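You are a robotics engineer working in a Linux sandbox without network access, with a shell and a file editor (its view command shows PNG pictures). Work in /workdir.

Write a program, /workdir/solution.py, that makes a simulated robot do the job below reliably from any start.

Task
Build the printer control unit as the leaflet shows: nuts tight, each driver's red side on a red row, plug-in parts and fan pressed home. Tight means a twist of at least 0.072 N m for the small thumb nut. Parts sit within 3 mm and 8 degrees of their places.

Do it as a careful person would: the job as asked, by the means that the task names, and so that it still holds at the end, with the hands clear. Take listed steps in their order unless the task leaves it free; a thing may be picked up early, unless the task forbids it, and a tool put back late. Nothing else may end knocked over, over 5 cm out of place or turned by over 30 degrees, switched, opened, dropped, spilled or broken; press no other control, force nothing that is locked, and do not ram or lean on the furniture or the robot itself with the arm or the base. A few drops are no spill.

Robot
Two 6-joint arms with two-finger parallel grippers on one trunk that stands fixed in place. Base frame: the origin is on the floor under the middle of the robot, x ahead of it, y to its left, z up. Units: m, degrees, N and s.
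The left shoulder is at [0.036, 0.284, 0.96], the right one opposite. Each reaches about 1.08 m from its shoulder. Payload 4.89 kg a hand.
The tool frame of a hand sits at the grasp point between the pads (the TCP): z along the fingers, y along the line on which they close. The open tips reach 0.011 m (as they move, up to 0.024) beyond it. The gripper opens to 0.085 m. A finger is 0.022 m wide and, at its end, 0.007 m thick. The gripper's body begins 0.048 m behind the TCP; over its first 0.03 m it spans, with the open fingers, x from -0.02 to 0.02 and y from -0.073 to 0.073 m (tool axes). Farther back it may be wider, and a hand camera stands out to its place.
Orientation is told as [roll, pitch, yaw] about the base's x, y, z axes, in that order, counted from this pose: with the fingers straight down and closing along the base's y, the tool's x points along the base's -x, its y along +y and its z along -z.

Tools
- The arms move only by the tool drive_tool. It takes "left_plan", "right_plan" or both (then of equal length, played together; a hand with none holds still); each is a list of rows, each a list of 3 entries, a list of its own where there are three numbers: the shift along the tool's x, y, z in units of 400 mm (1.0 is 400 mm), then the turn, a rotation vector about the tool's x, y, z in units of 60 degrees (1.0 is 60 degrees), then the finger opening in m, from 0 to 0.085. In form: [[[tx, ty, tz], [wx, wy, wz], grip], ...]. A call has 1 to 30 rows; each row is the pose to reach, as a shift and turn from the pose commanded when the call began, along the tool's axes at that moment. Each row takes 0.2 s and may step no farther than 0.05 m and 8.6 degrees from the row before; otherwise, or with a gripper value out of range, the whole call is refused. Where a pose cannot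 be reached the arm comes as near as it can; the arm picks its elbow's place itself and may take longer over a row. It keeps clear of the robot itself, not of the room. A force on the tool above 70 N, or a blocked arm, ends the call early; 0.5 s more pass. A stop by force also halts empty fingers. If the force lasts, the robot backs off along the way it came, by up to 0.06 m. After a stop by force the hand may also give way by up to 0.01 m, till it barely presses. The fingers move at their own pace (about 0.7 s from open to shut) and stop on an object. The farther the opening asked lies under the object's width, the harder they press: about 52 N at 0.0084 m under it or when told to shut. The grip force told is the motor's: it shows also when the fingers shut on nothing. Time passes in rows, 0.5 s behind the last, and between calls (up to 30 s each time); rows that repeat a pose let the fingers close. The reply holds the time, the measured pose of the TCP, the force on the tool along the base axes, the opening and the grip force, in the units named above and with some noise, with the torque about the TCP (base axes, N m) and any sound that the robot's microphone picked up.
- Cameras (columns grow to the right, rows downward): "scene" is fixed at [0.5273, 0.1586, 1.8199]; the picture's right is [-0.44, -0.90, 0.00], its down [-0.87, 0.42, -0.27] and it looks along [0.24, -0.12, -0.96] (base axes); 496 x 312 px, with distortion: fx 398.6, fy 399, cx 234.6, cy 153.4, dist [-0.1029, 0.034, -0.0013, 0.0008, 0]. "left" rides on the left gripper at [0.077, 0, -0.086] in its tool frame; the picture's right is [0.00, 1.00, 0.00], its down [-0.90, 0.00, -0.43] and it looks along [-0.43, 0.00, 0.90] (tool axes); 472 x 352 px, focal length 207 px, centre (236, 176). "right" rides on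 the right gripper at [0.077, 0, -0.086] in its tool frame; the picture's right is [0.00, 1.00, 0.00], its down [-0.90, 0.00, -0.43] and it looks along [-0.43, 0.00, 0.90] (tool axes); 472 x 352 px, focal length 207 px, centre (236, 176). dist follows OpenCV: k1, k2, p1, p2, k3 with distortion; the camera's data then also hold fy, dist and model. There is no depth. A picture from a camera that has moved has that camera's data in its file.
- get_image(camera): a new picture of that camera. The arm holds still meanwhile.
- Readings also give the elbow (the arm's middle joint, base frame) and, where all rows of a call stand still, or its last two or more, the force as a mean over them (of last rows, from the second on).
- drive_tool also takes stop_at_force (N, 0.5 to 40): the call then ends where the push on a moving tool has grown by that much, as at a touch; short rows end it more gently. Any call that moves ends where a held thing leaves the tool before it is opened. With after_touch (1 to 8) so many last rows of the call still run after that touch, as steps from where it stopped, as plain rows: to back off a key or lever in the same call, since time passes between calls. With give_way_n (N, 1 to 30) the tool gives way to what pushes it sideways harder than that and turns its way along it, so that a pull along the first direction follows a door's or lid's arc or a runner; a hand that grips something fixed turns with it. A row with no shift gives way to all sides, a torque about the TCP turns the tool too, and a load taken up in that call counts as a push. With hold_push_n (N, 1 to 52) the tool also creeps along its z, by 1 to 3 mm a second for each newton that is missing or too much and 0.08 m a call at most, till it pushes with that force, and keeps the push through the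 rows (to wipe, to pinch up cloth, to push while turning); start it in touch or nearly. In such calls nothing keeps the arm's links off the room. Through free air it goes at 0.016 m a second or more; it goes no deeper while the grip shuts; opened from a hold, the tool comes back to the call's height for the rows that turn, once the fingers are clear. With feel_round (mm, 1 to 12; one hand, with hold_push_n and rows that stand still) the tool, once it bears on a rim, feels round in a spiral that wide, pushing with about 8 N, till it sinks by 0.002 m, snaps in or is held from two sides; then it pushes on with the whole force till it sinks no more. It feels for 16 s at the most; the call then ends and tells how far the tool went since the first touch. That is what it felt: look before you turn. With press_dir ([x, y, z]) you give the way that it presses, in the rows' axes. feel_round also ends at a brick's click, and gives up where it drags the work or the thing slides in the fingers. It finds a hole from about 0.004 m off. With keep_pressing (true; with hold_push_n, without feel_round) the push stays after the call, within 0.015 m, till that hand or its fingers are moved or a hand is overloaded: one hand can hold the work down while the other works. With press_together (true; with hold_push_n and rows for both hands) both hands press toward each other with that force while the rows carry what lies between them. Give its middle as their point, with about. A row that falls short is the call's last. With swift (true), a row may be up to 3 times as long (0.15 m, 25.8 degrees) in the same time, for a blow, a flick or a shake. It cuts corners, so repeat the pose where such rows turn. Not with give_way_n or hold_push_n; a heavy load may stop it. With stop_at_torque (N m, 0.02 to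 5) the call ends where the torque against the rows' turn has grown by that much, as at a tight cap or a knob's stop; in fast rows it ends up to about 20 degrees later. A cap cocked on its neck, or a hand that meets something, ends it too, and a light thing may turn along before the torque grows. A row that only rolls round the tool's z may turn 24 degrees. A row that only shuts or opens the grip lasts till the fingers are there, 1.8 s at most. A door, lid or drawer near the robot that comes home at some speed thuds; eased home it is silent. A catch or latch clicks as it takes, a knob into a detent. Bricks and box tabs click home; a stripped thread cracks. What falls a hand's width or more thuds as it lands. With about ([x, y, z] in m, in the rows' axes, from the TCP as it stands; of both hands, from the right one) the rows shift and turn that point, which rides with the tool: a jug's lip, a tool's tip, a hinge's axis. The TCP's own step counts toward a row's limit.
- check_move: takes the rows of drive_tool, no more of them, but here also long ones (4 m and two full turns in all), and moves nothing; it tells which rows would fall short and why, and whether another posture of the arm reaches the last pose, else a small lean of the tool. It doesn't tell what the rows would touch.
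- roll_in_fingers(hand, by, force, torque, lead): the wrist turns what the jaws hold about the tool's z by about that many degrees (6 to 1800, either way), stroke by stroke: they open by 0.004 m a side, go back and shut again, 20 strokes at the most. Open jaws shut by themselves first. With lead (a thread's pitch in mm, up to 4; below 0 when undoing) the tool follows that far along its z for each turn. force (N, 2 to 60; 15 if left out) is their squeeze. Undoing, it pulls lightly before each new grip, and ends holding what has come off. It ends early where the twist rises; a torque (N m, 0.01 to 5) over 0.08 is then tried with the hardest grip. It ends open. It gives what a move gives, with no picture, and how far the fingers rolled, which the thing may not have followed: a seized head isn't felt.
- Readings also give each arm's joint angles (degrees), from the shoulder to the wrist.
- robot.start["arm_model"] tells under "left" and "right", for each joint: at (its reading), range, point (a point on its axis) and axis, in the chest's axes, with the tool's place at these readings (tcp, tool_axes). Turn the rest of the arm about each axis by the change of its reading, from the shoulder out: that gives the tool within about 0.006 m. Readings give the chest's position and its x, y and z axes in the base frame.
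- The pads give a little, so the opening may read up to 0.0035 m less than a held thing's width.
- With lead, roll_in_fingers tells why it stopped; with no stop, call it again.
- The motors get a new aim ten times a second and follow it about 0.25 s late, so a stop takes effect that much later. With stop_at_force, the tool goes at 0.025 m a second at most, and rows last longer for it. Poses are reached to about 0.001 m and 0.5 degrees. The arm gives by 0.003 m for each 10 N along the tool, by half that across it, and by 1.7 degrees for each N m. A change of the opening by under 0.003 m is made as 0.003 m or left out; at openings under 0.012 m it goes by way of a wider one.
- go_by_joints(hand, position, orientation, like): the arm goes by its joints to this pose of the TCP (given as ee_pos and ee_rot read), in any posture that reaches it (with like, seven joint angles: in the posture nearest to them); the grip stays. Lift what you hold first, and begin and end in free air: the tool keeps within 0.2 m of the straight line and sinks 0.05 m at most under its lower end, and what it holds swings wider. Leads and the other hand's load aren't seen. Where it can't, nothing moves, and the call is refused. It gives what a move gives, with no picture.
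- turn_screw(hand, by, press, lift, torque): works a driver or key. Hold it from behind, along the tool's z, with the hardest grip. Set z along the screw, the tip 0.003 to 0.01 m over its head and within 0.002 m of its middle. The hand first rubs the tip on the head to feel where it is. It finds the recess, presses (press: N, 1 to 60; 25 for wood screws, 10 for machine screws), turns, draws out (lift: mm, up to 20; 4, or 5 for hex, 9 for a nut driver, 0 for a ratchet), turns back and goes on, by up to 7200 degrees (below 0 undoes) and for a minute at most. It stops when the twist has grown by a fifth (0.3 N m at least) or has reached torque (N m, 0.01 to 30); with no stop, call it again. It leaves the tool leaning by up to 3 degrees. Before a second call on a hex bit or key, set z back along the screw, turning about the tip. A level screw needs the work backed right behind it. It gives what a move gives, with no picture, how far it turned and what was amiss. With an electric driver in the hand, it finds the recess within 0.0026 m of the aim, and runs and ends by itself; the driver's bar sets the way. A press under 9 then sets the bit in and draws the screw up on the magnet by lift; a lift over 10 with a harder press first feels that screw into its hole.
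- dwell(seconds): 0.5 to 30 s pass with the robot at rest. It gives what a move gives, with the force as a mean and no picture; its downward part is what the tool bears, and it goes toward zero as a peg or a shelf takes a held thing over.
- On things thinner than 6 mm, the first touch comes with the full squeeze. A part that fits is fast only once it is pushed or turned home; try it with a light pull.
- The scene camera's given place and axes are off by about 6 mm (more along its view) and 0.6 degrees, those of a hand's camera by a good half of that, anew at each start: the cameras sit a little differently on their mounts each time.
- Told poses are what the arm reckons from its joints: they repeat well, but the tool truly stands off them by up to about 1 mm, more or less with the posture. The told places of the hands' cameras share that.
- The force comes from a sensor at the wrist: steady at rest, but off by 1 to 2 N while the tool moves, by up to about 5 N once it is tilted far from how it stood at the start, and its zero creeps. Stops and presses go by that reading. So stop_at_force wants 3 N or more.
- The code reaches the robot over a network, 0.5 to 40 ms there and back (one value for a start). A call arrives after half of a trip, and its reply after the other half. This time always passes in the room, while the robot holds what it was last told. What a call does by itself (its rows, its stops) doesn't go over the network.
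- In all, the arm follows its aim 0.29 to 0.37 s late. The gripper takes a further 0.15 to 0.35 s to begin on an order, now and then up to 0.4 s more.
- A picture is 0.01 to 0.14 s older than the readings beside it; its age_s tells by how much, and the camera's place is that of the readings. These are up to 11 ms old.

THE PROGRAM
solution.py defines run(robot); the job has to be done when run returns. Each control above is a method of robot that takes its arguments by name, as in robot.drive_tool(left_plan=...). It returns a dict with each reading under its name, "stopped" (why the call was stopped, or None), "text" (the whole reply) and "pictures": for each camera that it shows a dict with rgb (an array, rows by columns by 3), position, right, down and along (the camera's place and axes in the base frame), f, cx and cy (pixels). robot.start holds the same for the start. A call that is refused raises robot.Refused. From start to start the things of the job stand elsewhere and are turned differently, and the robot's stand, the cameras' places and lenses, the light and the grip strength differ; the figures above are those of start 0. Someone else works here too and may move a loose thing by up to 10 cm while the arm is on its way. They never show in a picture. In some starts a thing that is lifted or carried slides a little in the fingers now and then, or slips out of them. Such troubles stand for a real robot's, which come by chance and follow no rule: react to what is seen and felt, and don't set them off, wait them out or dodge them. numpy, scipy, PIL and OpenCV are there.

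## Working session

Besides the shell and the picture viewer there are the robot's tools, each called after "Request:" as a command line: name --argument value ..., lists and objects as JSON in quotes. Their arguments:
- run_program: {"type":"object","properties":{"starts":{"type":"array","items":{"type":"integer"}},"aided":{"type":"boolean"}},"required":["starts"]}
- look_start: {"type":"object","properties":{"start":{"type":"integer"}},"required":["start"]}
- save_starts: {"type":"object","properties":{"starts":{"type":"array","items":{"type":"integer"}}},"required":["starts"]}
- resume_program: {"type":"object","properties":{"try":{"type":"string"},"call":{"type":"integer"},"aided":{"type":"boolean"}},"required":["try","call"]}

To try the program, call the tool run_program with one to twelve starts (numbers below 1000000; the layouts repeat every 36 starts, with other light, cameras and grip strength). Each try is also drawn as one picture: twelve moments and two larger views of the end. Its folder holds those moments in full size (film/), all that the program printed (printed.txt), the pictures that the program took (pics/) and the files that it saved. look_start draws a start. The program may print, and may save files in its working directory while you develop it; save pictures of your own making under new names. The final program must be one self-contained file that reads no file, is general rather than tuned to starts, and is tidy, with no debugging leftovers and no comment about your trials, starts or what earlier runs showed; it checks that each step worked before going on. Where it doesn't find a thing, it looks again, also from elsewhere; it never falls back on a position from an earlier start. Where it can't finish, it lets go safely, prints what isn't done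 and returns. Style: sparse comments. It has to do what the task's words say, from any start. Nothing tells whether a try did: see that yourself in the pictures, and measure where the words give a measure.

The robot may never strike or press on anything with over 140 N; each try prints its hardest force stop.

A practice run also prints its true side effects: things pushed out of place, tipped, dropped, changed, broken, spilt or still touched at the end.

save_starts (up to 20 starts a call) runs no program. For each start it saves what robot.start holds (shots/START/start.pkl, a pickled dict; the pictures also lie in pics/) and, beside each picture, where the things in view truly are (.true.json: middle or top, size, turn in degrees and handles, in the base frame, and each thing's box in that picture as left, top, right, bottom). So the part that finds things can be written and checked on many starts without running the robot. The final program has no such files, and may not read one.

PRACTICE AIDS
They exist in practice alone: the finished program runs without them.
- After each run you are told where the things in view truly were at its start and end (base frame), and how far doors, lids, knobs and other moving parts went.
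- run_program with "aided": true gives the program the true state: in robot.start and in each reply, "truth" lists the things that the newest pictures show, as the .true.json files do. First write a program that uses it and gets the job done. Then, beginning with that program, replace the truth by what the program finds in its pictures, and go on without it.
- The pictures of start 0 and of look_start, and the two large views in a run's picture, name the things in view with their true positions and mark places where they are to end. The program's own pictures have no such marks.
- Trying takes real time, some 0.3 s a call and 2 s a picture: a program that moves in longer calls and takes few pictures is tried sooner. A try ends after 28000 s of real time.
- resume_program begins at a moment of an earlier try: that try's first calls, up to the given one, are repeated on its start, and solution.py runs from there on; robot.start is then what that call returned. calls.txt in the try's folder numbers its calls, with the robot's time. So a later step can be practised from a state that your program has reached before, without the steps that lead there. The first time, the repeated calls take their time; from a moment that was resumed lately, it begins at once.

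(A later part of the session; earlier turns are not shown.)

```bash
cd /workdir && cat dev/p6_scene.py && cat dev/debug.py dev/g5.py dev/g7.py
```

```text
# ---------------------------------------------------------------- what lies where

DEBUG = __import__('collections').deque(maxlen=3)
NOTE = print
LANDMARK = {'supply': 'warm', 'board': 'blue'}
MOUNT_SPREADS = np.repeat((3 * MM, 0.35 * DEG), 3)
ANY_TURN = Rotation.from_quat(np.random.default_rng(0).normal(size=(700, 4))).as_matrix()


class Thing:
    def __init__(self, kind, pose, shape=None):
        self.kind, self.pose, self.shape = kind, pose, shape or SHAPES[kind]
        self.placed, self.failures, self.views, self.quality = False, 0, [], 1

    @property
    def centre(self):
        return apply(self.pose, self.shape.centre)

    @property
    def solid(self):
        return self.shape, self.pose

    def distance(self, points):
        return self.shape.distance(apply(inv(self.pose), points))

    def perched(self, scene):
        """Whether it is a small part that has fallen on the unit."""
        return self.shape.radius < 0.03 and self.centre[2] > scene.table + 0.033


@functools.lru_cache
def resting_turns(kind, rest=0):
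    up, step = RESTS[kind][rest], 3 if SHAPES[kind].radius > 0.08 else 10
    lying = Rotation.align_vectors([Z], [up])[0].as_matrix()
    yaws = [0] if kind in ROUND and abs(up[2]) == 1 else range(0, 360, step)
    return np.array([rot(Z * yaw * DEG) @ lying for yaw in yaws])


def guesses(kind, turns, view, sign, blob, floor, aloft=False):
    """Poses of a thing, one for each turn, that put its patch of that sign on the blob.

    The thing rests on the floor given; if it is aloft, the patch itself is at that height.
    """
    shape = SHAPES[kind]
    poses = np.tile(np.eye(4), (len(turns), 1, 1))
    poses[:, :3, :3] = turns
    poses[:, :3, 3] = view.on_plane(blob.mean(0), floor) - turns @ shape.centre
    poses[:, 2, 3] = floor - (turns[:, 2] @ shape.corners.T).min(1)
    for _ in range(2):
        counts = skin_counts(shape, poses, view) * (SIGN_OF[shape.skin[2]] == SIGNS.index(sign))
        middle = counts @ shape.skin[0] / np.maximum(counts.sum(1, keepdims=True), 1e-6)
        middle = np.einsum('nij,nj->ni', turns, middle) + poses[:, :3, 3]
        poses[:, :3, 3] += view.on_plane(np.tile(blob.mean(0), (len(turns), 1)), floor if aloft else middle[:, 2]) - middle
    return poses


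def best_of(shape, poses, views, count):
    """The poses that agree best, leaving out near copies of a better one."""
    chosen = []
    for T in poses[np.argsort(-agreement(shape, poses, views)[0])[:25 * count]]:
        if len(chosen) < count and all(gap(T, other)[0] > 15 or gap(T, other)[1] > 60 for other in chosen):
            chosen.append(T)
    return chosen


def nearest_views(views, point, count):
    seeing = [view for view in views if view.shows(point, 8 * MM)]
    return sorted(seeing, key=lambda view: np.linalg.norm(view.pose[:3, 3] - point))[:count]


class Scene:
    """The table, the line where the leaflets stand, and the things in front of them."""

    def __init__(self):
        self.things, self.recent, self.table, self.front, self.back, self.sides = [], [], None, None, None, None

    def all(self, *kinds):
        return [thing for thing in self.things if thing.kind in kinds]

    def one(self, kind):
        return next(iter(self.all(kind)), None)

    def loose(self, kind):
        return [thing for thing in self.all(kind) if not thing.placed]

    def others(self, thing):
        return [other.solid for other in self.things if other is not thing]

    def room(self, shape, T, skip=()):
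        """The least distance in mm from a shape to the things and the leaflets; 30 at most."""
        corners, into = apply(T, shape.corners), inv(T)
        least = min(30 * MM, self.back - corners[:, 0].max())
        for thing in self.things:
            if thing not in skip and shape.distance(apply(into, thing.centre)) < thing.shape.radius + max(least, 0):
                dots = apply(into @ thing.pose, thing.shape.dots)
                dots = dots[(np.abs(dots - shape.centre) < shape.extent + max(least, 0)).all(1)]
                least = min(least, thing.distance(corners).min(), shape.distance(dots).min(initial=1))
        return least / MM

    def height(self, shape, T):
        """How many mm a shape stays above the table."""
        return (apply(T, shape.corners)[:, 2].min() - self.table) / MM

    def find_large(self, kind, sign, views, floors):
        shape, turns, found = SHAPES[kind], resting_turns(kind), []
        for view in views:
            for blob in sorted(view.blobs(sign), key=len)[-8:]:
                where = view.on_plane(blob.mean(0), np.mean(floors))
                if len(blob) > 30 and where[0] < (self.back or 1.2) and abs(where[1]) < 0.7:
                    poses = np.concatenate([guesses(kind, turns, view, sign, blob, floor) for floor in floors])
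                    found += best_of(shape, poses, [view], len(floors))
        if not found:
            return None
        lift, lean = (1, 0) if len(floors) == 1 else (6, 5 * (kind == 'board'))
        results = [climb(shape, T, nearest_views(views, apply(T, shape.centre), 5), (4, 4, lift, lean, lean, 2), 5 + lean)
                   for T in best_of(shape, np.array(found), views, 5)]
        T, _, share = max(results, key=lambda result: result[1])
        return T if share > 0.25 else None

    def shift(self, thing, T):
        """Gives a thing a new pose; what is built on the supply goes along."""
        change = T @ inv(thing.pose)
        for other in self.things:
            if other is thing or thing.placed and other.placed:
                other.pose = change @ other.pose

    def locate(self, thing, view, held=()):
        """Measures the supply or the board in a picture; tells whether it was found."""
        for T in (thing.pose, None):
            if T is None:
                T = self.find_large(thing.kind, LANDMARK[thing.kind], [view], [thing.pose[2, 3]])
                if T is None or thing.placed and gap(T, thing.pose)[1] > 60:
                    return False
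            lean = 0.15 if thing.placed else 1
            fit = refine(thing.shape, T, [view], (3, 3, 1, lean, lean, 1.5), self.others(thing) + list(held), reaches=(6, 4, 2.5, 2))
            DEBUG.append(('locate', thing.kind, fit.quality, fit.support, gap(fit.pose, thing.pose)))
            if fit.quality > 0.33 and fit.support > 60 or T is thing.pose and fit.quality > 0.5 and fit.support > 25:
                self.shift(thing, fit.pose)
                thing.views = [view]
                return True
        return False

    def plan_view(self, views, image, height, scale):
        """The mean of image(view) over the views, laid flat at a height; also the x and y of rows and columns."""
        xs, ys = np.arange(0.55, 1.25, scale), np.arange(-0.6, 0.7, scale)
        points = np.stack([*np.meshgrid(xs, ys, indexing='ij'), np.full((len(xs), len(ys)), height)], -1)
        total, weight = np.zeros((2, len(xs), len(ys)), np.float32)
        for view in views:
            uv = view.project(points)
            free = cv2.erode(view.free * (view.painted(self.others(None)) < 0), np.ones((7, 7), np.uint8))
            say = view.sample(free, uv) / np.linalg.norm(points - view.pose[:3, 3], axis=-1) ** 4
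            total, weight = total + say * view.sample(image(view), uv), weight + say
        return (total / np.maximum(weight, 1e-6)).astype(np.float32), xs, ys

    def find_bounds(self, views):
        """The white feet of the leaflets make one long bright step across the table, and its front edge another."""
        def steps(view):
            return np.clip(-cv2.Sobel(np.log(view.image[..., 0] + 20), -1, 0, 1, ksize=5) / -40, -1, 1)

        plan, xs, _ = self.plan_view(views, steps, self.table, 2 * MM)
        depths = apply(self.one('supply').pose, SHAPES['supply'].corners)[:, 0]
        self.back = xs[(plan.mean(1) * (xs > depths.max() - 0.01)).argmax()]
        self.front = xs[(np.abs(np.median(plan, 1)) * (xs < min(depths.min() + 0.02, self.back - 0.2))).argmax()]

    def find_caddy(self, views):
        """The caddy is as grey as the table, but its slots and the sides of its blocks are dark."""
        def grooves(view):
            light = np.log(cv2.GaussianBlur(view.image[..., 0], (0, 0), 0.7) + 20)
            grey = 1 - cv2.dilate(view.signs[:5].max(0), np.ones((9, 9), np.uint8)) / np.float32(255)
            return np.minimum(cv2.morphologyEx(light, cv2.MORPH_BLACKHAT, np.ones((9, 9), np.uint8)), 0.6) * grey

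        shape, scale, half = SHAPES['caddy'], 2.5 * MM, 42
        plan, xs, ys = self.plan_view(views, grooves, self.table + 10 * MM, scale)
        plan[xs > self.back - 0.01] = 0
        grid = np.stack([*np.mgrid[-half:half + 1, -half:half + 1] * scale, np.full((2 * half + 1,) * 2, 10 * MM)], -1)
        blocks = (shape.distance(grid) < 0).astype(np.float32)
        plate = (shape.distance(grid - Z * 8 * MM) < 0).astype(np.float32)
        pattern, found = blocks - plate * blocks.sum() / plate.sum(), []
        for yaw in range(0, 360, 3):
            turned = cv2.warpAffine(pattern, cv2.getRotationMatrix2D((half, half), yaw, 1), pattern.shape)
            _, score, _, (column, row) = cv2.minMaxLoc(cv2.filter2D(plan, -1, turned, borderType=cv2.BORDER_CONSTANT))
            found.append((score, frame([xs[row], ys[column], self.table], rot(Z * yaw * DEG))))
        fits = [refine(shape, T, nearest_views(views, T[:3, 3], 3), (4, 4, 0.5, 0.1, 0.1, 3), self.others(None), reaches=(5, 4, 3, 2))
                for _, T in sorted(found, key=lambda entry: -entry[0])[:6]]
        best = max(fits, key=lambda fit: fit.support)
        if best.quality > 0.25:
            self.things.append(Thing('caddy', best.pose))

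    def floors(self, view, blob):
        """The heights of the surfaces that a small thing seen at a blob may lie on."""
        floors = [self.table]
        for kind, levels in (('caddy', (5, 12)), ('supply', (DECK,)), ('board', (PCB_TOP, SOCKET_TOP))):
            for thing, level in itertools.product(self.all(kind), levels):
                floor = thing.pose[2, 3] + level * MM
                if (np.abs(apply(inv(thing.pose), view.on_plane(blob.mean(0), floor + 6 * MM))[:2]) < thing.shape.half[0, :2] + 0.02).all():
                    floors.append(floor)
        return [floor for floor in floors if floor == max(floors) or not self.hidden(view.pose, view.on_plane(blob.mean(0), floor + 10 * MM))]

    def triangulate(self, view, sign, blob):
        """The height at which the latest pictures from elsewhere show a blob's colour on its line of sight, and those pictures."""
        heights = self.table + np.arange(0, 0.09, 0.002)
        points = view.on_plane(np.tile(blob.mean(0), (len(heights), 1)), heights)
        others = [other for other in self.recent if unit(other.pose[:3, 3] - points[25]) @ unit(view.pose[:3, 3] - points[25]) < 0.97]
        votes = np.array([other.sample(cv2.blur((other.signs[SIGNS.index(sign)] > 127).astype(np.float32), (11, 11)),
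                                       other.project(points)[None])[0] for other in others]).reshape(-1, len(heights))
        best = votes.sum(0).argmax()
        return heights[best], [other for other, vote in zip(others, votes) if vote[best] > 0.3]

    def lodged(self, thing):
        """Whether a plug-in part stands upright in the caddy, where it may sit tight."""
        return thing.kind not in STANDING and thing.pose[2, 2] > 0.9 and any(
            caddy.distance(thing.pose[:3, 3] - Z * 8 * MM) < 2 * MM for caddy in self.all('caddy'))

    def on_unit(self, view, blob):
        """Whether a blob is seen against the supply, the board or what is built on them."""
        return any(self.accounts(thing, view, blob, 3) > 0.5 for thing in self.all(*LANDMARK))

    def hidden(self, camera, point):
        """Whether something stands between a camera and what lies at a point."""
        to = apply(inv(camera), point)
        solids = [(thing.shape, inv(camera) @ thing.pose) for thing in self.things if np.linalg.norm(thing.centre - point) > 8 * MM]
        return first_hit(solids, unit(to)[None])[0][0] < np.linalg.norm(to) - 10 * MM

    def exposure(self, camera, thing):
        """The share of a thing that no other thing hides from a camera."""
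        to = apply(inv(camera) @ thing.pose, thing.shape.dots[::len(thing.shape.dots) // 40])
        depths = first_hit([(shape, inv(camera) @ T) for shape, T in self.others(thing)], unit(to))[0]
        return np.mean(depths > np.linalg.norm(to, axis=1) - 10 * MM)

    def witnesses(self, views, point, count=3):
        return nearest_views([view for view in views if not self.hidden(view.pose, point)], point, count)

    def weigh(self, kind, T, views, leaning):
        """A thing fitted to the views by colour and then by outline, with a merit for how well it fits and rests."""
        shape, give = SHAPES[kind], np.array((2, 2, 3, 12, 12, 6) if leaning else (2, 2, 0.3, 1, 1, 6))
        T = climb(shape, T, views, give * 0.8, 5 if leaning else 3, 48 if leaning else 24)[0]
        near = [thing.solid for thing in self.things if thing.distance(apply(T, shape.centre)) < 0.04]
        fit = refine(shape, T, views, give, near, reaches=(2.5, 2))
        (score,), (area,) = agreement(shape, fit.pose[None], views)
        thing = Thing(kind, fit.pose)
        thing.views, thing.share, thing.quality = views, score / max(area, 1), fit.quality
        afloat = abs(min(self.room(shape, fit.pose), self.height(shape, fit.pose))) * (fit.pose[2, 2] < 0.95 or kind in ROUND)
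        usual = abs(fit.pose[2, :3] @ RESTS[kind][0]) > 0.9 and fit.pose[2, 2] > -0.5
        thing.merit = (score + 3 * fit.support - 1.2 * fit.length) / len(views) + 25 * usual - 20 * max(afloat - 1, 0)
        return thing

    def identify(self, sign, view, blob, views, tries=3, kinds=None):
        """The thing that best explains a blob, or an unknown obstacle, or None."""
        found, floors = [], self.floors(view, blob)
        uneven = floors != [self.table]
        height, partners = self.triangulate(view, sign, blob) if kinds and uneven else (None, [])
        for floor, kind in itertools.product([height] if partners else floors, kinds or SUSPECTS[sign]):
            point = view.on_plane(blob.mean(0), floor + 8 * MM)
            seeing = [view] + (partners[::-1] or [other for other in self.witnesses(views, point) if other is not view])[:2]
            choices = [resting_turns(kind, rest) for rest, up in enumerate(RESTS[kind]) if up[2] < 1 or kind not in FUSES or uneven]
            for rest, choice in enumerate(choices + [ANY_TURN] * (uneven and tries > 3)):
                poses = guesses(kind, choice, view, sign, blob, floor, bool(partners))
                for T in best_of(SHAPES[kind], poses, seeing, tries - 1 if rest in (0, len(choices)) else 1):
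                    search = ((12, 12, 0, 0, 0, 15), 6, 48) if kind == 'fan' else ((1.5, 1.5, 0, 0, 0, 5), 2, 20)
                    T, score, _ = climb(SHAPES[kind], T, seeing, *search)
                    found.append((score / len(seeing) * (1 if rest else 1.3), kind, T, seeing))
        found.sort(key=lambda entry: -entry[0])
        found = [self.weigh(kind, T, seeing, leaning) for score, kind, T, seeing in found[:tries] if score > 0
                 for leaning in {False, uneven}]
        thing = max(found, key=lambda thing: thing.merit, default=None)
        DEBUG.append((sign, len(blob), found, thing and self.accounts(thing, view, blob, 1.2)))
        if thing and thing.merit > 35 and thing.share > 0.18 and thing.quality > 0.3 and self.accounts(thing, view, blob, 1.2) > 0.75:
            return thing
        spread = view.on_plane(blob, self.table + 10 * MM)
        (x, y), sides, yaw = cv2.minAreaRect((spread[:, :2] / MM).astype(np.float32))
        if sign != 'bright' and min(sides) > 14 and not uneven and not kinds:
            shape = Shape([box('table', 0, 0, *sides, 0, 28, trust=0)])
            return Thing('other', frame([x * MM, y * MM, self.table], rot(Z * yaw * DEG)), shape)
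        return None

    @staticmethod
    def accounts(thing, view, blob, slack):
        """The share of a blob's pixels that look at a thing, or past it by less than slack mm."""
        eye, radius = view.pose[:3, 3], thing.shape.radius + slack * MM
        rays = view.rays(blob[::1 + len(blob) // 40].astype(float)) @ view.pose[:3, :3].T
        nearest = rays @ (thing.centre - eye)
        if np.linalg.norm(eye + rays * nearest[:, None] - thing.centre, axis=1).min() > radius:
            return 0
        depths = nearest[:, None] + np.arange(-radius, radius, 1.5 * slack * MM)
        return (thing.distance(eye + rays[:, None] * depths[..., None]).min(1) < slack * MM).mean()

    def take_in(self, views, wanted=None):
        """Adds what these views show that is not known yet; on the unit itself, only things of the wanted kind."""
        blobs = [(sign, view, blob) for view in views for sign in SUSPECTS for blob in view.blobs(sign)]
        blobs = [(sign, view, blob, view.on_plane(blob.mean(0), self.table + 6 * MM)) for sign, view, blob in blobs]
        blobs.sort(key=lambda b: (list(SUSPECTS).index(b[0]), not b[1].shows(b[3], 12 * MM), -len(b[2])))
        for sign, view, blob, where in blobs:
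            on_unit = self.on_unit(view, blob)
            where = view.on_plane(blob.mean(0), self.table + 0.05) if on_unit else where
            distance = np.linalg.norm(view.pose[:3, 3] - where)
            area = len(blob) * (distance / view.f / MM) ** 2
            inside = self.front - 0.02 < where[0] < self.back - 4 * MM and abs(where[1]) < 0.66
            if not inside or distance > (0.42 if len(views) > 1 else 0.3) or area < 30 or not view.shows(where, 12 * MM * (len(views) == 1)):
                continue
            known = [thing for thing in self.things if thing.kind not in ('caddy', 'rest', *LANDMARK) and not (on_unit and thing.placed)]
            if any(self.accounts(thing, view, blob, 3) > 0.5 for thing in known):
                continue
            if on_unit:
                thing = wanted in SUSPECTS[sign] and self.identify(sign, view, blob, [], 6, [wanted])
            else:
                thing = self.on_table(view, sign, blob, views) and self.identify(sign, view, blob, views)
            if thing:
                self.things.append(thing)

    def review(self, view, target=None, wanted=None):
        """Forgets the loose things that have gone, measures the target anew, and adds what has turned up."""
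        if target and target.kind in LANDMARK:
            if not self.locate(target, view):
                raise Moved(f'the {target.kind} is not where it was')
            target = None
        if target and target.perched(self):
            wanted = target.kind
        if wanted:
            base = next(thing for thing in self.all('board') + self.all('supply') if thing.placed)
            if view.shows(base.centre) and np.linalg.norm(base.centre - view.pose[:3, 3]) < 0.25:
                self.locate(base, view)
            view.discount([thing.solid for thing in self.things if thing.placed or thing.kind == 'board'])
            self.recent = self.recent[-3:] + [view]
        for thing in [thing for thing in self.things if thing.kind not in FIXTURES + ('board',) and not thing.placed]:
            near = np.linalg.norm(thing.centre - view.pose[:3, 3]) < 0.25
            if thing is target or near and view.shows(thing.centre, 10 * MM) and not self.hidden(view.pose, thing.centre):
                blobs = [(sign, blob) for sign in SUSPECTS if thing.kind in SUSPECTS[sign] for blob in view.blobs(sign)
                         if self.accounts(thing, view, blob, 4) > 0.4]
                if not blobs or thing is target:
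                    self.things.remove(thing)
                if blobs and thing is target:
                    sign, blob = max(blobs, key=lambda entry: len(entry[1]) * (thing.kind != 'driver' or entry[0] == 'blue'))
                    unmoved = agreement(thing.shape, thing.pose[None], [view])[0][0] > 0
                    better = self.identify(sign, view, blob, thing.views * int(unmoved), 6, wanted and [wanted])
                    if better and better.kind != 'other':
                        vars(thing).update(vars(better), failures=thing.failures)
                    else:
                        thing.failures += 1
                    if thing.failures < 5:
                        self.things.append(thing)
        self.things = [thing for thing in self.things if thing.kind != 'other' or not view.shows(thing.centre, thing.shape.radius)
                       or np.linalg.norm(thing.centre - view.pose[:3, 3]) > 0.25 or self.hidden(view.pose, thing.centre + Z * 0.02)]
        self.take_in([view], wanted)

    def on_table(self, view, sign, blob, views):
        """Whether other views show the blob's colour at the same place, unlike things on the floor."""
        points = view.on_plane(np.tile(blob[len(blob) // 2], (12, 1)), self.table + np.linspace(0, 0.06, 12))
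        others = [other for other in self.witnesses(views, points[1], count=4) if other is not view]
        votes = [other.sample(cv2.dilate(other.signs[SIGNS.index(sign)], np.ones((7, 7), np.uint8)), other.project(points)[None])[0]
                 for other in others]
        return not others or np.mean(votes, 0).max() > 75


def turned_round(view, T):
    """Whether a driver, seen along its rows, shows its red side where the pose T has the black one."""
    end = np.sign(apply(inv(T), view.pose[:3, 3])[1]) * 10.25
    red, black = (view.sample(view.signs[SIGNS.index('red')], view.project(apply(T, points * MM))[None]).mean() / 255
                  for side in BOTH for points in [np.array([(side * x, end, z) for x in (5.7, 6.35, 7) for z in (1, 2, 3, 4)])])
    return black > max(red, 0.35)


def find_mount(view):
    """How a camera sits on its hand, from where it sees the fingers."""
    def fit(start, reaches):
        result = Fit([(view, view.gripper, lambda x: inv(nudged(start, x)), [])], MOUNT_SPREADS, reaches)
        return result.support, nudged(start, result.x)

    starts = [shifted(CAMERA, CAMERA[:3, :3] @ offset * MM) for offset in itertools.product((-6, -3, 0, 3, 6), (-4, 0, 4), (-4, 0, 4))]
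    return fit(max((fit(start, (4, 3)) for start in starts), key=lambda result: result[0])[1], (3, 2))[1]


def calibrate(views, things):
    """Refines the cameras' mounts together with the poses of large, level things that several views show."""
    arms = list(dict.fromkeys(view.arm for view in views))

    def mount(arm, x):
        return nudged(arm.mount, x[6 * arms.index(arm):])

    def pose(thing, x):
        k = 6 * len(arms) + 4 * things.index(thing)
        return nudged(thing.pose, np.concatenate([x[k:k + 3], Z * x[k + 3]]))

    terms = [(view, view.gripper, lambda x, arm=arm: inv(mount(arm, x)), [])
             for arm in arms for view in [view for view in views if view.arm is arm][:3]]
    terms += [(view, thing.shape, lambda x, v=view, t=thing: inv(v.tool @ mount(v.arm, x)) @ pose(t, x),
               [other.solid for other in things if other is not thing])
              for thing in things for view in views if np.linalg.norm(view.pose[:3, 3] - thing.centre) < 0.36]
    x = Fit(terms, np.concatenate([MOUNT_SPREADS] * len(arms) + [[3 * MM] * 3 + [DEG]] * len(things)), (4, 3, 2, 2)).x
    for thing in things:
        thing.pose = pose(thing, x)
    for arm in arms:
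        arm.mount = mount(arm, x)


# ==== development only
import pickle, time, traceback, base64, resource
np.set_printoptions(precision=4,suppress=True,linewidth=200,legacy='1.25')
LIMIT=[99]; NOTES=[]; TALK=[0]; SHOTS=[]; CALLS=[0]; ROBOT=[None]; LOOKS=[0]
def live(): return not isinstance(ROBOT[0].r,Replay)
def NOTE(*a):
    NOTES.append(f'[{CALLS[0]}] '+' '.join(map(str,a)))
    if live(): open('notes.txt','a').write(NOTES[-1]+'\n')
    elif TALK[0]: print(NOTES[-1])
    if a[0]=='SETBACK' and sum('SETBACK' in n for n in NOTES)>=LIMIT[0]: raise End()
def _look(self):
    r=self.robot.get_image(camera=self.hand); p=dict(r['pictures'][self.hand]); v=View(p,self)
    p.update(hand=self.hand,state={k:x for k,x in self.readings.items() if k not in('pictures','text','truth','arm_model')},truth=r.get('truth'),call=CALLS[0],
             mount=self.mount,held=self.held.kind if self.held else None,hold=self.hold,
             things=[(t.kind,t.pose,t.shape.solids if t.kind=='other' else None,t.placed) for t in WORLD[0].scene.things] if WORLD else [])
    v.meta=p; v.number=LOOKS[0]; LOOKS[0]+=1
    if live(): pickle.dump(p,open('looks.pkl','ab'))
    return v
Arm.look=_look; WORLD=[]
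def save(): NOTE('memory MB',resource.getrusage(resource.RUSAGE_SELF).ru_maxrss//1000,'cpu',round(time.process_time()))
class Counting:
    def __init__(s,r):
        s.r=r; s.start=r.start; s.Refused=r.Refused; ROBOT[0]=s
        if live(): pickle.dump(r.start,open('replies.pkl','wb'))
    def __getattr__(s,k):
        f=getattr(s.r,k)
        def g(**kw):
            CALLS[0]+=1
            try: r=f(**kw)
            except s.Refused as e: r=str(e)
            if live(): pickle.dump((k,kw,r),open('replies.pkl','ab'))
            if isinstance(r,str): raise s.Refused(r)
            extra=[l for l in r['text'].split('\n') if l and not l.startswith(('left_','right_','time_s','chest','left joints allow','right joints allow','stopped','stops so far','hardest press','strokes','fingers rolled'))] if k!='get_image' else []
            why=(r.get('stopped') or '').replace('; the commanded pose is now the measured one','')
            if extra or (why and not('stop_at_force' in kw and 'as much as was asked' in why)): NOTE('   |',k,why,extra or '')
            return r
        return g
def stream(path):
    with open(path,'rb') as f:
        while True:
            try: yield pickle.load(f)
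            except (EOFError,pickle.UnpicklingError): return
class End(BaseException): pass
class Replay:
    class Refused(Exception): pass
    def __init__(s,path,limit=None): s.it=stream(path+'/replies.pkl'); s.start=next(s.it); s.n=0; s.limit=limit or 1e9
    def __getattr__(s,k):
        def g(**kw):
            e=next(s.it,None)
            if s.n>=s.limit or e is None or e[0]!=k: raise End(s.n,k)
            s.n+=1
            if isinstance(e[2],str): raise s.Refused(e[2])
            return e[2]
        return g
def checkpoint(w,name):
    sc=w.scene
    d=dict(scene={k:v for k,v in vars(sc).items() if k not in('things','recent')},mounts=[a.mount for a in w.arms],
           things=[(t.kind,t.pose,t.shape.solids if t.kind=='other' else None,t.placed,t.quality) for t in sc.things],
           slots=[(s.done,sc.things.index(s.thing) if s.thing in sc.things else None) for s in w.slots])
    if live(): open(f'cp_{name}.py','w').write(f'STATE={base64.b64encode(pickle.dumps(d))!r}\n')
    NOTE('== checkpoint',name,'call',CALLS[0],'t',w.arms[0].readings['time_s'])
def restore(w,state=None):
    d=pickle.loads(base64.b64decode(state or STATE)); sc=w.scene; vars(sc).update(d['scene'])
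    for a,m in zip(w.arms,d['mounts']): a.mount=m
    for kind,pose,solids,placed,q in d['things']:
        t=Thing(kind,pose,solids and Shape(solids)); t.placed,t.quality=placed,q; sc.things.append(t)
    for s,(done,k) in zip(w.slots,d['slots']): s.done,s.thing=done,None if k is None else sc.things[k]
SKIP=(); LIMIT[0]=12
def main(w):
    w.attempt(w.survey); w.attempt(w.position_supply); checkpoint(w,'placed')
    for i,slot in enumerate(w.slots):
        if i in SKIP: continue
        NOTE('=== slot',i,slot.kind)
        r=w.attempt(lambda:w.fill(slot),slot.kind)
        if r: print('not done',i,slot.kind,r); w.recover()
        checkpoint(w,str(i))
def run(robot):
    w=Builder(Counting(robot)); WORLD.append(w)
    try: main(w)
    except End: pass
    except Exception: traceback.print_exc(limit=-2)
    finally: save(); print(sum('SETBACK' in n for n in NOTES),'setbacks; done',sum(s.done for s in w.slots))
LIMIT[0]=4
def main(w):
    w.attempt(w.survey); checkpoint(w,'placed')
    sc=w.scene
    def go():
        arm,grasp=w.pick(lambda:sc.loose(KIND),lambda a,t,g,T:0); w.put_down(arm,w.arms)
    KIND='red fuse'
    if not any(sc.lodged(t) for t in sc.loose(KIND)) and w.best_grasp(sc.loose(KIND),lambda *a:0): KIND='blue fuse'
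    print(KIND,w.attempt(go,KIND))
    if KIND=='red fuse' and not w.best_grasp(sc.loose('blue fuse'),lambda *a:0): KIND='blue fuse'; print(KIND,w.attempt(go,KIND))
def run(robot):
    w=Builder(Counting(robot)); WORLD.append(w)
    try: main(w)
    except End: pass
    except Exception: traceback.print_exc(limit=-2)
    finally: save()
```

```bash
cd /workdir && cat dev/p7_grasps.py dev/p3_models.py && ls runs | tail -8 && cat tools/n.sh tools/calls.py
```

```text
# ---------------------------------------------------------------- grasps (mm, in the part's frame)

PAD = 11
FROM_ABOVE = {  # closing axis, width, and where the fingertips end; held so, a part can be set in
    'standoff': [(X, 12.9, (0, 0, 2)), (X, 12.9, (0, 0, 7.5))], 'nut': [(X, 15.6, (0, 0, 6)), (X, 15.6, (0, 0, 8.5))],
    'board': [(Y, 56, (0, 0, -3)), (X, 17.5, (0, -17, 3))], 'driver': [(X, 9.4, (0, 0, 8))],
    'plug': [(Y, 15.9, (0, 0, 7.5)), (X, 12.1, (0, 0, 7.5))], 'relay': [(Y, 14.8, (0, 0, 10.5)), (X, 16.2, (0, 0, 10.5))],
    'supply': [(axis, width, (0, 44 * j, DECK + 1.5)) for axis, width in ((Y, 12), (X, 40.2)) for j in BOTH],
    'fan': [(Y, 40, (0, 0, 41)), (X, 44, (0, 0, 34))], **dict.fromkeys(FUSES, [(X, 5.2, (0, 0, 7))])}
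FROM_SIDE = {  # closing axis, width, way of approach, fingertips; held so, a part's top is free for the other hand
    'standoff': [(Y, 12.9, X, (6, 0, -6))], 'nut': [(Y, 15.6, X, (7, 0, -5))], 'board': [], 'supply': [],
    'driver': [(Y, 20.5, X, (7, 0, -5.5)), (X, 15.25, Y, (0, 9.5, -5.5))],
    'plug': [(Y, 15.9, X, (5.5, 0, -6)), (X, 12.1, Y, (0, 7.5, -6))],
    'relay': [(X, 16.2, Y, (0, 7, -3)), (Y, 14.8, X, (7.5, 0, -3))],
    'fan': [(Y, 5.5, X, (6, 44.15 * j, 18)) for j in BOTH] + [(X, 44, Y, (0, -22, 18))],
    **dict.fromkeys(FUSES, [(Y, 18.3, unit(X - Z / 16), (2, 0, -6.5)), (X, 3.9, Y, (0, 8.5, -6.5))])}


class Grasp:
    """A tool pose in a part's frame. Its use is 'set', 'pass' to the other hand, or only to 'move' the part."""

    def __init__(self, use, width, closing, approach, tip, lean=0, cost=0.0):
        self.use, self.width, self.cost = use, width, cost + abs(lean) / 30
        shift = PAD * lean / 45
        rise = (PAD - abs(shift)) * abs(np.sin(lean * DEG))
        self.tool = (frame((np.array(tip) - approach * rise) * MM, axes(closing, approach)) @ spin(Y, lean)
                     @ frame(np.array([shift, 0, -fingertip(width)]) * MM))


def turns(kind):
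    """The turns about its own axis after which a part's faces lie as before."""
    return [rot(Z * yaw * DEG) for yaw in range(0, 360, 15 if kind in ROUND else 180)]


@functools.lru_cache
def top_grasps(kind):
    leans = (0, -10, 10, -20, 20) if kind in ('supply', 'board', 'standoff') else (0,)
    return [Grasp('set', width, R @ closing, -Z, tip, lean, 0.4 * rank)
            for rank, (closing, width, tip) in enumerate(FROM_ABOVE[kind]) for R in turns(kind) for lean in leans]


@functools.lru_cache
def side_grasps(kind):
    return [Grasp('pass', width, R @ unit(np.cross(Z, approach)), R @ approach, R @ tip, cost=1)
            for _, width, approach, tip in FROM_SIDE[kind] for R in turns(kind)]


def usual_grasps(thing):
    return top_grasps(thing.kind) + side_grasps(thing.kind) + loose_grasps(thing)


def loose_grasps(thing):
    """Grasps across any pair of upright faces, upright or leaning."""
    shape, down = thing.shape, -thing.pose[2, :3]
    if thing.kind in LANDMARK:
        return []
    if thing.kind == 'fan':
        pinches = [(Y, 5.5, np.array([0, 44.15 * j, 18])) for j in BOTH] + [(X, 44, np.array([0, 0, 38]))]
    else:
        pinches = [(axis, 2 * shape.extent @ axis / MM, shape.centre / MM) for axis in (X, Y, Z)]
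    grasps = []
    for (closing, width, middle), R in itertools.product(pinches, turns(thing.kind)):
        if abs(R @ closing @ down) < 0.55 and width < 60:
            closing = R @ closing * (1 if abs(closing[2]) < 1 else np.sign(R[0, 0]) or 1)
            approach = unit(down - closing * (closing @ down))
            depth = min(((shape.corners / MM - middle) @ down).max() - 0.8, 8)
            grasps += [Grasp('move', width, closing, approach, middle + approach * depth, lean, 3)
                       for lean in (0, -12, 12, -24, 24, -36, 36, -45, 45)]
    return grasps


def awkward_grasps(thing):
    """Grasps from any side and off the middle of the pads, for a part that lies hemmed in."""
    dots, down, grasps = thing.shape.dots / MM, -thing.pose[2, :3], []
    if thing.shape.radius > 0.03:
        return grasps
    square = np.eye(3)[np.abs(down).argmin()]
    depth = max((dots @ down).max() - 0.8, (dots @ down).min() + 4)
    for yaw in range(0, 360, 15):
        closing = rot(down * yaw * DEG) @ unit(square - down * (square @ down))
        along = np.cross(closing, down)
        ends = (dots @ closing).min(), (dots @ closing).max()
        contacts = [dots[np.abs(dots @ closing - end) < 1.5] @ along for end in ends]
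        first, last = max(x.min() for x in contacts) + 4 - PAD, min(x.max() for x in contacts) - 4 + PAD
        skew = 0 if thing.kind in ROUND and abs(down[2]) > 0.9 else abs((yaw + 45) % 90 - 45)
        for offset in np.linspace(first, last, 5) if first < last else ():
            tip = closing * np.mean(ends) + along * offset + down * depth
            cost = 4 + skew / 25 + abs(offset - (first + last) / 2) / 10
            grasps += [Grasp('move', ends[1] - ends[0], closing, down, tip, lean, cost) for lean in (0, -12, 12, -24, 24, -36, 36)]
    return grasps


def bite(shape, tool, width):
    """How many mm the part's faces reach up between the pads."""
    x, y, z = apply(inv(tool), shape.dots).T / MM
    tip = fingertip(width)
    return min(tip - z[(np.abs(x) < PAD - 0.5) & (np.abs(side * y - width / 2) < 1.2)].min(initial=tip) for side in BOTH)


def above(T, mm):
    """The tool pose drawn back along the fingers."""
    return T @ frame(-Z * mm * MM)


# ---------------------------------------------------------------- the things of the job (mm)

BOTH = (-1, 1)
STUDS = [(79 * i, 19 * j) for i in BOTH for j in BOTH]
DECK, BLOCK_TOP, STUD_TOP, STANDOFF_TOP, PCB_TOP, SOCKET_TOP = 36, 44, 56, 12, 1.6, 9.7
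SOCKETS = {
    'driver': [(x, 14.5) for x in (-39, -13, 13, 39)], 'red fuse': [(-50, -15)], 'blue fuse': [(-27, -15)],
    'plug': [(27, -17), (51, -17)], 'relay': [(0, -17)]}


def mark(colour, x, y, sx, sy, z, trust=1.0, sides=4):
    return box(colour, x, y, sx, sy, z - 0.1, z + 0.02, trust=trust, sides=sides)


def supply_solids():
    yield box('case', 0, 0, 215, 115, 0, 31, trust=0.15)
    yield box('deck', 0, 0, 207.5, 109, 31, DECK, trust=0.3)
    yield mark('gold', -60, -45, 40.4, 12.4, DECK)
    for j in BOTH:
        yield box('orange', 0, 44 * j, 40.2, 12, DECK, BLOCK_TOP)
        yield mark('hole', 0, 44 * j, 30.3, 3.2, BLOCK_TOP, 0.3)
    for x, y in STUDS:
        yield rod('steel', x, y, 3.6, DECK, STUD_TOP)


def board_solids():
    top = SOCKET_TOP
    yield box('pcb', 0, 0, 180, 56, 0, PCB_TOP, trust=0.5)
    yield mark('yellow', 0, -26.85, 140.8, 2.5, PCB_TOP)
    for x, y in STUDS:
        yield mark('gold', x, y, 11.5, 11.5, PCB_TOP, sides=28)
    for x, y in SOCKETS['driver']:
        yield box('red', x - 6.35, y, 4.7, 22.5, PCB_TOP, top)
        yield box('black', x + 2.35, y, 12.6, 22.5, PCB_TOP, top - 0.05, trust=0.5)
    for colour in ('red', 'blue'):
        x, y = SOCKETS[colour + ' fuse'][0]
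        yield box(colour, x, y, 9.3, 20.9, PCB_TOP, top)
        yield mark('hole', x, y, 1.55, 14.6, top)
    x, y = SOCKETS['relay'][0]
    yield box('yellow', x, y, 17.5, 15, PCB_TOP, top)
    for i in BOTH:
        yield mark('hole', x + 4 * i, y, 1.5, 6.6, top)
    for x, y in SOCKETS['plug']:
        yield box('green', x, y, 11.3, 15.5, PCB_TOP, top)
        yield mark('hole', x, y, 6.5, 11.1, top)


def driver_solids():
    yield box('blue', 0, 0, 9.4, 14.2, 4.6, 16)
    yield box('pale', 0, 0, 10.2, 20.3, 2.5, 4.5, trust=0.3)
    for i, colour in zip(BOTH, ('red', 'black')):
        yield box(colour, 6.35 * i, 0, 2.55, 20.5, 0, 4.6)
        yield box('pins', 6.35 * i, 0, 0.64, 18.4, -6, 0, trust=0)


def fuse_solids(colour):
    yield box(colour, 0, 0, 3.9, 18.3, 0, 10.2, 0.2)
    yield box(colour, 0, 0, 5.2, 19.2, 10.2, 12.5, 0.2)
    for j in BOTH:
        yield box('steel', 0, 4.65 * j, 0.7, 5.3, -6.3, 0, trust=0.5)


def relay_solids():
    yield box('yellow', 0, 0, 16.2, 14.8, 2, 20.2, 0.3)
    yield box('black', 0, 0, 16.1, 14.6, 0, 2)
    for i in BOTH:
        yield box('steel', 4 * i, 0, 0.8, 6, -7, 0, trust=0.2)


def plug_solids():
    yield box('green', 0, 0, 12.1, 15.9, 0, 13.9, 0.2)
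    yield box('green', 0, 0, 5.8, 10.8, -7.1, 0)
    for j in BOTH:
        yield box('dull', 0, 3.8 * j, 12.2, 3.9, 2.9, 7.8, trust=0.6)
        yield mark('pale', 0, 3.75 * j, 5.7, 5.7, 13.9, 0.5, 28)


def fan_solids():
    yield box('orange', 0, 0, 44, 93.8, 35.9, 40.1)
    yield box('black', 0, 0, 40, 40, 40.1, 50, trust=0.5)
    for j in BOTH:
        yield box('orange', 0, 44.15 * j, 44, 5.5, 0, 35.9)
        yield box('orange', 0, 44 * j, 30, 2.7, -6.9, 0)


def caddy_solids():
    yield box('case', 0, 0, 186, 88, 0, 5, trust=0)
    for x in (-66, -22, 22, 66):
        yield box('case', x, 26, 21.5, 26.5, 5, 12, trust=0)
        yield from (mark('hole', x + 6.35 * i, 26, 2.6, 19.5, 12) for i in BOTH)
    for x, sx, sy in ((-80, 13, 26), (-40, 13, 26), (0, 20.5, 20), (40, 15.5, 21), (80, 15.5, 21)):
        yield box('case', x, -26, sx, sy, 5, 12, trust=0)
    yield from (mark('hole', x, -26, 2.6, 15.5, 12) for x in (-80, -40))
    yield from (mark('hole', x, -26, 2.6, 7.5, 12) for x in (-4, 4))
    yield from (mark('hole', x, -26, 8, 12, 12) for x in (40, 80))


SHAPES = {kind: Shape(solids) for kind, solids in {
    'supply': supply_solids(), 'board': board_solids(), 'caddy': caddy_solids(), 'fan': fan_solids(),
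    'driver': driver_solids(), 'relay': relay_solids(), 'plug': plug_solids(),
    'rest': [box('table', 0, 0, 122, 50, -12, 0, trust=0)], 'red fuse': fuse_solids('red'), 'blue fuse': fuse_solids('blue'),
    'standoff': [rod('white', 0, 0, 12.9, 0, 12)] + [mark('hole', 0, 0, 4.8, 4.8, z, sides=28) for z in (0.08, 12)],
    'large nut': [rod('brass', 0, 0, 23, 4, 12), rod('brass', 0, 0, 14, 0, 4), mark('hole', 0, 0, 6, 6, 12, sides=28)],
    'nut': [rod('brass', 0, 0, 15.5, 4.3, 12), rod('brass', 0, 0, 10, 0, 4.3)]
    + [mark('hole', 0, 0, 4.6, 4.6, z, sides=28) for z in (0.08, 12)]}.items()}

SUSPECTS = {  # the loose things that a patch of colour may belong to
    'orange': ('fan',), 'blue': ('driver', 'blue fuse'), 'green': ('plug',), 'red': ('red fuse', 'driver'),
    'warm': ('relay', 'nut', 'large nut', 'driver'), 'bright': ('standoff',)}
RESTS = {  # the directions in a thing that can point up when it lies still, the likeliest first
    'supply': [Z], 'board': [Z], 'fan': [X, Y, Z, -Z], 'relay': [Y, X, -Z, Z], 'plug': [X, Y, -Z, Z],
    'driver': [unit(side - Z / 4) for side in (X, -X, Y, -Y)] + [unit(side + Z / 6) for side in (X, -X)] + [Z, -Z],
    'red fuse': [unit(X + Z / 20), Z], 'blue fuse': [unit(X + Z / 20), Z],
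    'standoff': [Z, X], 'nut': [Z, -Z, X], 'large nut': [Z]}
ROUND, FUSES, FIXTURES = ('standoff', 'nut', 'large nut'), ('red fuse', 'blue fuse'), ('supply', 'caddy', 'rest', 'other')
STANDING = ROUND + ('board', 'fan')

CAMERA = frame([0.077, 0, -0.0863], axes(unit(np.array([-0.903, 0, -0.43])), unit(np.array([-0.43, 0, 0.903]))))


def fingertip(opening):
    """How far the fingertips lie beyond the TCP, in mm."""
    return np.sqrt(57.15 ** 2 - (opening / 2 - 6) ** 2) - 32.85


@functools.lru_cache(maxsize=200)
def gripper(opening):
    """The hand in its tool frame: rubber, plate and backing of each finger, the links, the body, the camera."""
    g, tip, solids = opening / 2, fingertip(opening) - 0.4, []
    reach = np.linspace(g + 30, 63 + g / 4, 3)
    for j in BOTH:
        solids += [box('black', 0, j * (g + 0.65), 22, 1.3, tip - 37.5, tip),
                   box('steel', 0, j * (g + 3.9), 22, 5.2, tip - 37.5, tip),
                   box('black', 0, j * (g + 9.65), 15, 6.3, tip - 37.5, tip - 6.8, trust=0.4),
                   box('black', 0, j * (g + 9), 28, 20, tip - 48, tip - 37.5, trust=0)]
        inner = np.linspace(g - 1, min(g, 14) + 5, 3)
        solids += [box('black', 0, j * (a + b) / 2, 39, b - a, tip - 62 - 19 * k, tip - 42 - 19 * k, trust=0)
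                   for k, (a, b) in enumerate(zip(inner, reach))]
    return Shape(solids + [box('black', 0, 0, 44, 72, -80, -48, trust=0), box('black', 0, 0, 44, 130, -100, -75, trust=0),
                           rod('black', 0, 0, 84, -290, -80, trust=0), box('black', 66, 0, 56, 32, -125, -91, trust=0)])


020_start1
020_start12
020_start18
020_start23
021_start1
021_start12
021_start18
021_start9
#!/bin/bash
# notes of a run from call $2 to call $3
grep -v "locate\|checkpoint" /workdir/runs/$1/notes.txt | awk -F'[][]' -v a=${2:-0} -v b=${3:-99999} '$2>=a && $2<=b' | sed 's/; the commanded pose now lies.*as the tool got//; s/the force on the tool changed by as much as was asked/touch/; s/ (left hand)//; s/ (right hand)//; s/drive_tool //' | cut -c1-${4:-170}
import sys,pickle,numpy as np
np.set_printoptions(precision=1,suppress=True,linewidth=200)
path,a,b=sys.argv[1],int(sys.argv[2]),int(sys.argv[3])
f=open('/workdir/runs/'+path+'/replies.pkl','rb'); pickle.load(f); n=0
while n<b:
    try: k,kw,r=pickle.load(f)
    except EOFError: break
    n+=1
    if n<a: continue
    if isinstance(r,str): print(n,k,'REFUSED',r); continue
    if k=='get_image': print(n,k,kw['camera']); continue
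    h=kw.get('hand') or ('left' if 'left_plan' in kw else 'right')
    pl=kw.get(h+'_plan'); o={x:y for x,y in kw.items() if not x.endswith('_plan') and x not in('hand','press_dir')}
    print(n,h[0],(f"{len(pl)}r {np.array(pl[-1][0])*400} {np.array(pl[-1][1])*60} g{pl[-1][2]*1000:.0f}" if pl else k),o or '','->',np.array(r[h+'_ee_pos'])*1000,np.array(r[h+'_ee_rot']),'F',np.array(r[h+'_ft_force']),'w%.1f'%(r[h+'_grip_width']*1000),'t',r['time_s'],(r['stopped'] or '')[:25], r['text'] if len(sys.argv)>4 else '')
```

```bash
cd /workdir && tools/n.sh 021_start18 0 60; python3 tools/calls.py 021_start18 24 50; ls runs/021_start18 runs/021_start18/film
```

```text
[31] descent red fuse set lowest False touched False early -0.3 [-0.2  0.2  0.6]
[32] grip width 5.1 of 5.2
[32] brace [[-0.635  -0.7332  0.2431  0.83  ]
[37] lifted None [  2.   -7.5 -18. ] 5.6
[50] draw out blue fuse True [-3.6757  0.5015 19.7205] [-30.  -0.  -0.] [ 0.2008 -0.0538 -0.9781]
24 r 6r [ -0.6 199.8   0.1] [0.  0.2 0. ] g85  -> [870.1 -89.9 898.9] [ 0.1 -9.8 -0.1] F [ 0.4 -0.1  0.3] w85.1 t 27.4  
25 get_image right
26 r 12r [ 260.3 -350.4  -77.1] [ 0.1  9.8 -0.1] g85  -> [ 600.2 -440.7  931.7] [-0.2 -0.3  0.3] F [ 0.3  0.3 -0.1] w85.1 t 30.5  
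27 l 17r [-245.3 -283.9  124.8] [-1.4 -1.5 87.4] g85  -> [845.3 156.1 805.6] [  2.   -0.2 -87.6] F [-0.1 -0.4  0.6] w85.1 t 44.2  
28 get_image left
29 l 7r [ 4.8  0.4 11.5] [ 1.6 -7.5  1.8] g19  -> [845.8 161.4 793.8] [  0.4  -7.6 -89.4] F [0.3 0.5 0.4] w18.9 t 48.2  
30 l 1r [0. 0. 0.] [ 0. -0.  0.] g19  -> [845.8 161.3 793.9] [  0.4  -7.6 -89.4] F [0.1 0.4 0.4] w18.9 t 49.1  
31 l 6r [-0.5  0.1 17.8] [-0.1 -0.1  0.2] g19 {'stop_at_force': 4} -> [845.9 158.3 776. ] [  0.4  -7.6 -89.4] F [-0.2  0.2  0.6] w18.9 t 51.0  
32 l 1r [0. 0. 0.] [ 0. -0.  0.] g0  -> [845.9 158.3 776. ] [  0.4  -7.6 -89.4] F [0.  0.  0.7] w5.1 t 52.5  
33 r 23r [-221.   525.8  117.1] [-24.5 -26.5 -43.2] g0  -> [820.6  85.5 812.8] [ 13.9 -32.4  40.4] F [-0.3 -0.1  0.3] w0.0 t 58.9  
34 r 4r [ 0.8  1.2 45. ] [ 0.1 -0.1 -0.6] g0  -> [830.1 109.  775.5] [ 13.2 -32.8  41.2] F [-0.2 -0.6  0.1] w0.0 t 60.4  
35 r 6r [11.7 -4.  18. ] [-0.1  0.1  0.2] g0 {'stop_at_force': 4} -> [830.1 109.  769.7] [ 13.2 -32.9  41.2] F [ 0.3 -0.3  1.7] w0.0 t 61.7 stopped in row 4 (right h 
36 r 6r [ 0. -0.  0.] [0. 0. 0.] g0 {'hold_push_n': 25, 'keep_pressing': True} -> [830.3 108.9 768.8] [ 13.3 -33.6  41.3] F [-5.5 -2.5 25.3] w0.0 t 63.6  
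37 l 6r [ -1.2   0.1 -26.9] [0. 0. 0.] g0 {'stop_at_force': 30} -> [843.5 157.4 797.8] [  0.3  -7.5 -89.1] F [  2.   -7.5 -18. ] w5.6 t 65.5  
38 r 2r [ -7.7   2.6 -11. ] [-0.  0.  0.] g0  -> [830.6 108.5 772.3] [ 13.3 -32.9  41.2] F [-0.6 -1.1  2.8] w0.0 t 66.6  
39 r 6r [-10.9   3.9 -66.3] [ 0. -0.  0.] g0  -> [818.1  83.7 832.4] [ 13.2 -32.8  41.2] F [ 0.1 -0.1  0. ] w0.0 t 68.5  
40 r 22r [ 375.1 -162.1 -405.5] [24.1 26.7 43.7] g0  -> [ 601.4 -440.9  930.8] [0.  0.3 0.2] F [ 0.5  1.  -0.5] w0.0 t 73.7  
41 l 13r [-103.8   34.5   38.7] [0.  0.1 0. ] g0  -> [881.8  53.  782.3] [  0.5  -7.6 -89.4] F [-0.9  0.6  7.3] w5.6 t 77.0  
42 l 7r [ 2.6 -0.2 19.8] [ 0.  0. -0.] g0 {'stop_at_force': 4} -> [882.2  52.9 782.2] [  0.5  -7.6 -89.5] F [0.3 0.3 1.5] w5.1 t 78.1 stopped in row 3 (left ha 
43 l 1r [-0.1  0.  -0.6] [ 0.  0. -0.] g0  -> [881.8  53.3 782.8] [  0.4  -7.6 -89.4] F [ 0.5  0.2 -0.6] w5.1 t 79.0  
44 l 1r [0. 0. 0.] [ 0. -0.  0.] g15  -> [881.7  53.3 782.5] [  0.4  -7.6 -89.4] F [ 0.1 -0.3  0.2] w14.7 t 80.8  
45 l 4r [ -0.   0. -25.] [ 0. -0.  0.] g15  -> [881.3  56.5 806.8] [  0.4  -7.6 -89.4] F [0.2 0.5 0.2] w14.7 t 82.3  
46 l 17r [-26.3  39.6   9.7] [-27.    9.4  61.2] g85  -> [921.2  29.1 801.3] [  25.2   16.8 -146.1] F [1.6 0.  0.1] w85.1 t 87.2  
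47 get_image left
48 l 30r [-0.1  2.5 30.5] [  18.2   14.3 -133. ] g0  -> [935.6  21.6 775.9] [  0.2 -12.  -15.2] F [ 0.4 -0.3  1.6] w0.0 t 95.0  
49 l 1r [-0.6 -0.8  0.2] [ 0.2  0.  -0.2] g0  -> [936.3  20.4 776. ] [  0.2 -12.  -15.2] F [ 0.5 -0.3  0.6] w0.0 t 95.9  
50 l 9r [ 1.   0.1 23. ] [ 0.2  0.  -0.2] g0 {'stop_at_force': 3} -> [936.3  20.1 776. ] [  0.2 -12.  -15.2] F [ 0.7 -0.9  0.9] w0.0 t 97.0 stopped in row 3 (left ha 
runs/021_start18:
calls.txt
cp_placed.py
film
film.png
looks.pkl
notes.txt
pics
printed.txt
replies.pkl
solution.py

runs/021_start18/film:
00_0s.png
01_44s.png
02_74s.png
03_118s.png
04_160s.png
05_241s.png
06_312s.png
07_447s.png
08_558s.png
09_803s.png
10_954s.png
11_1102s.png
```

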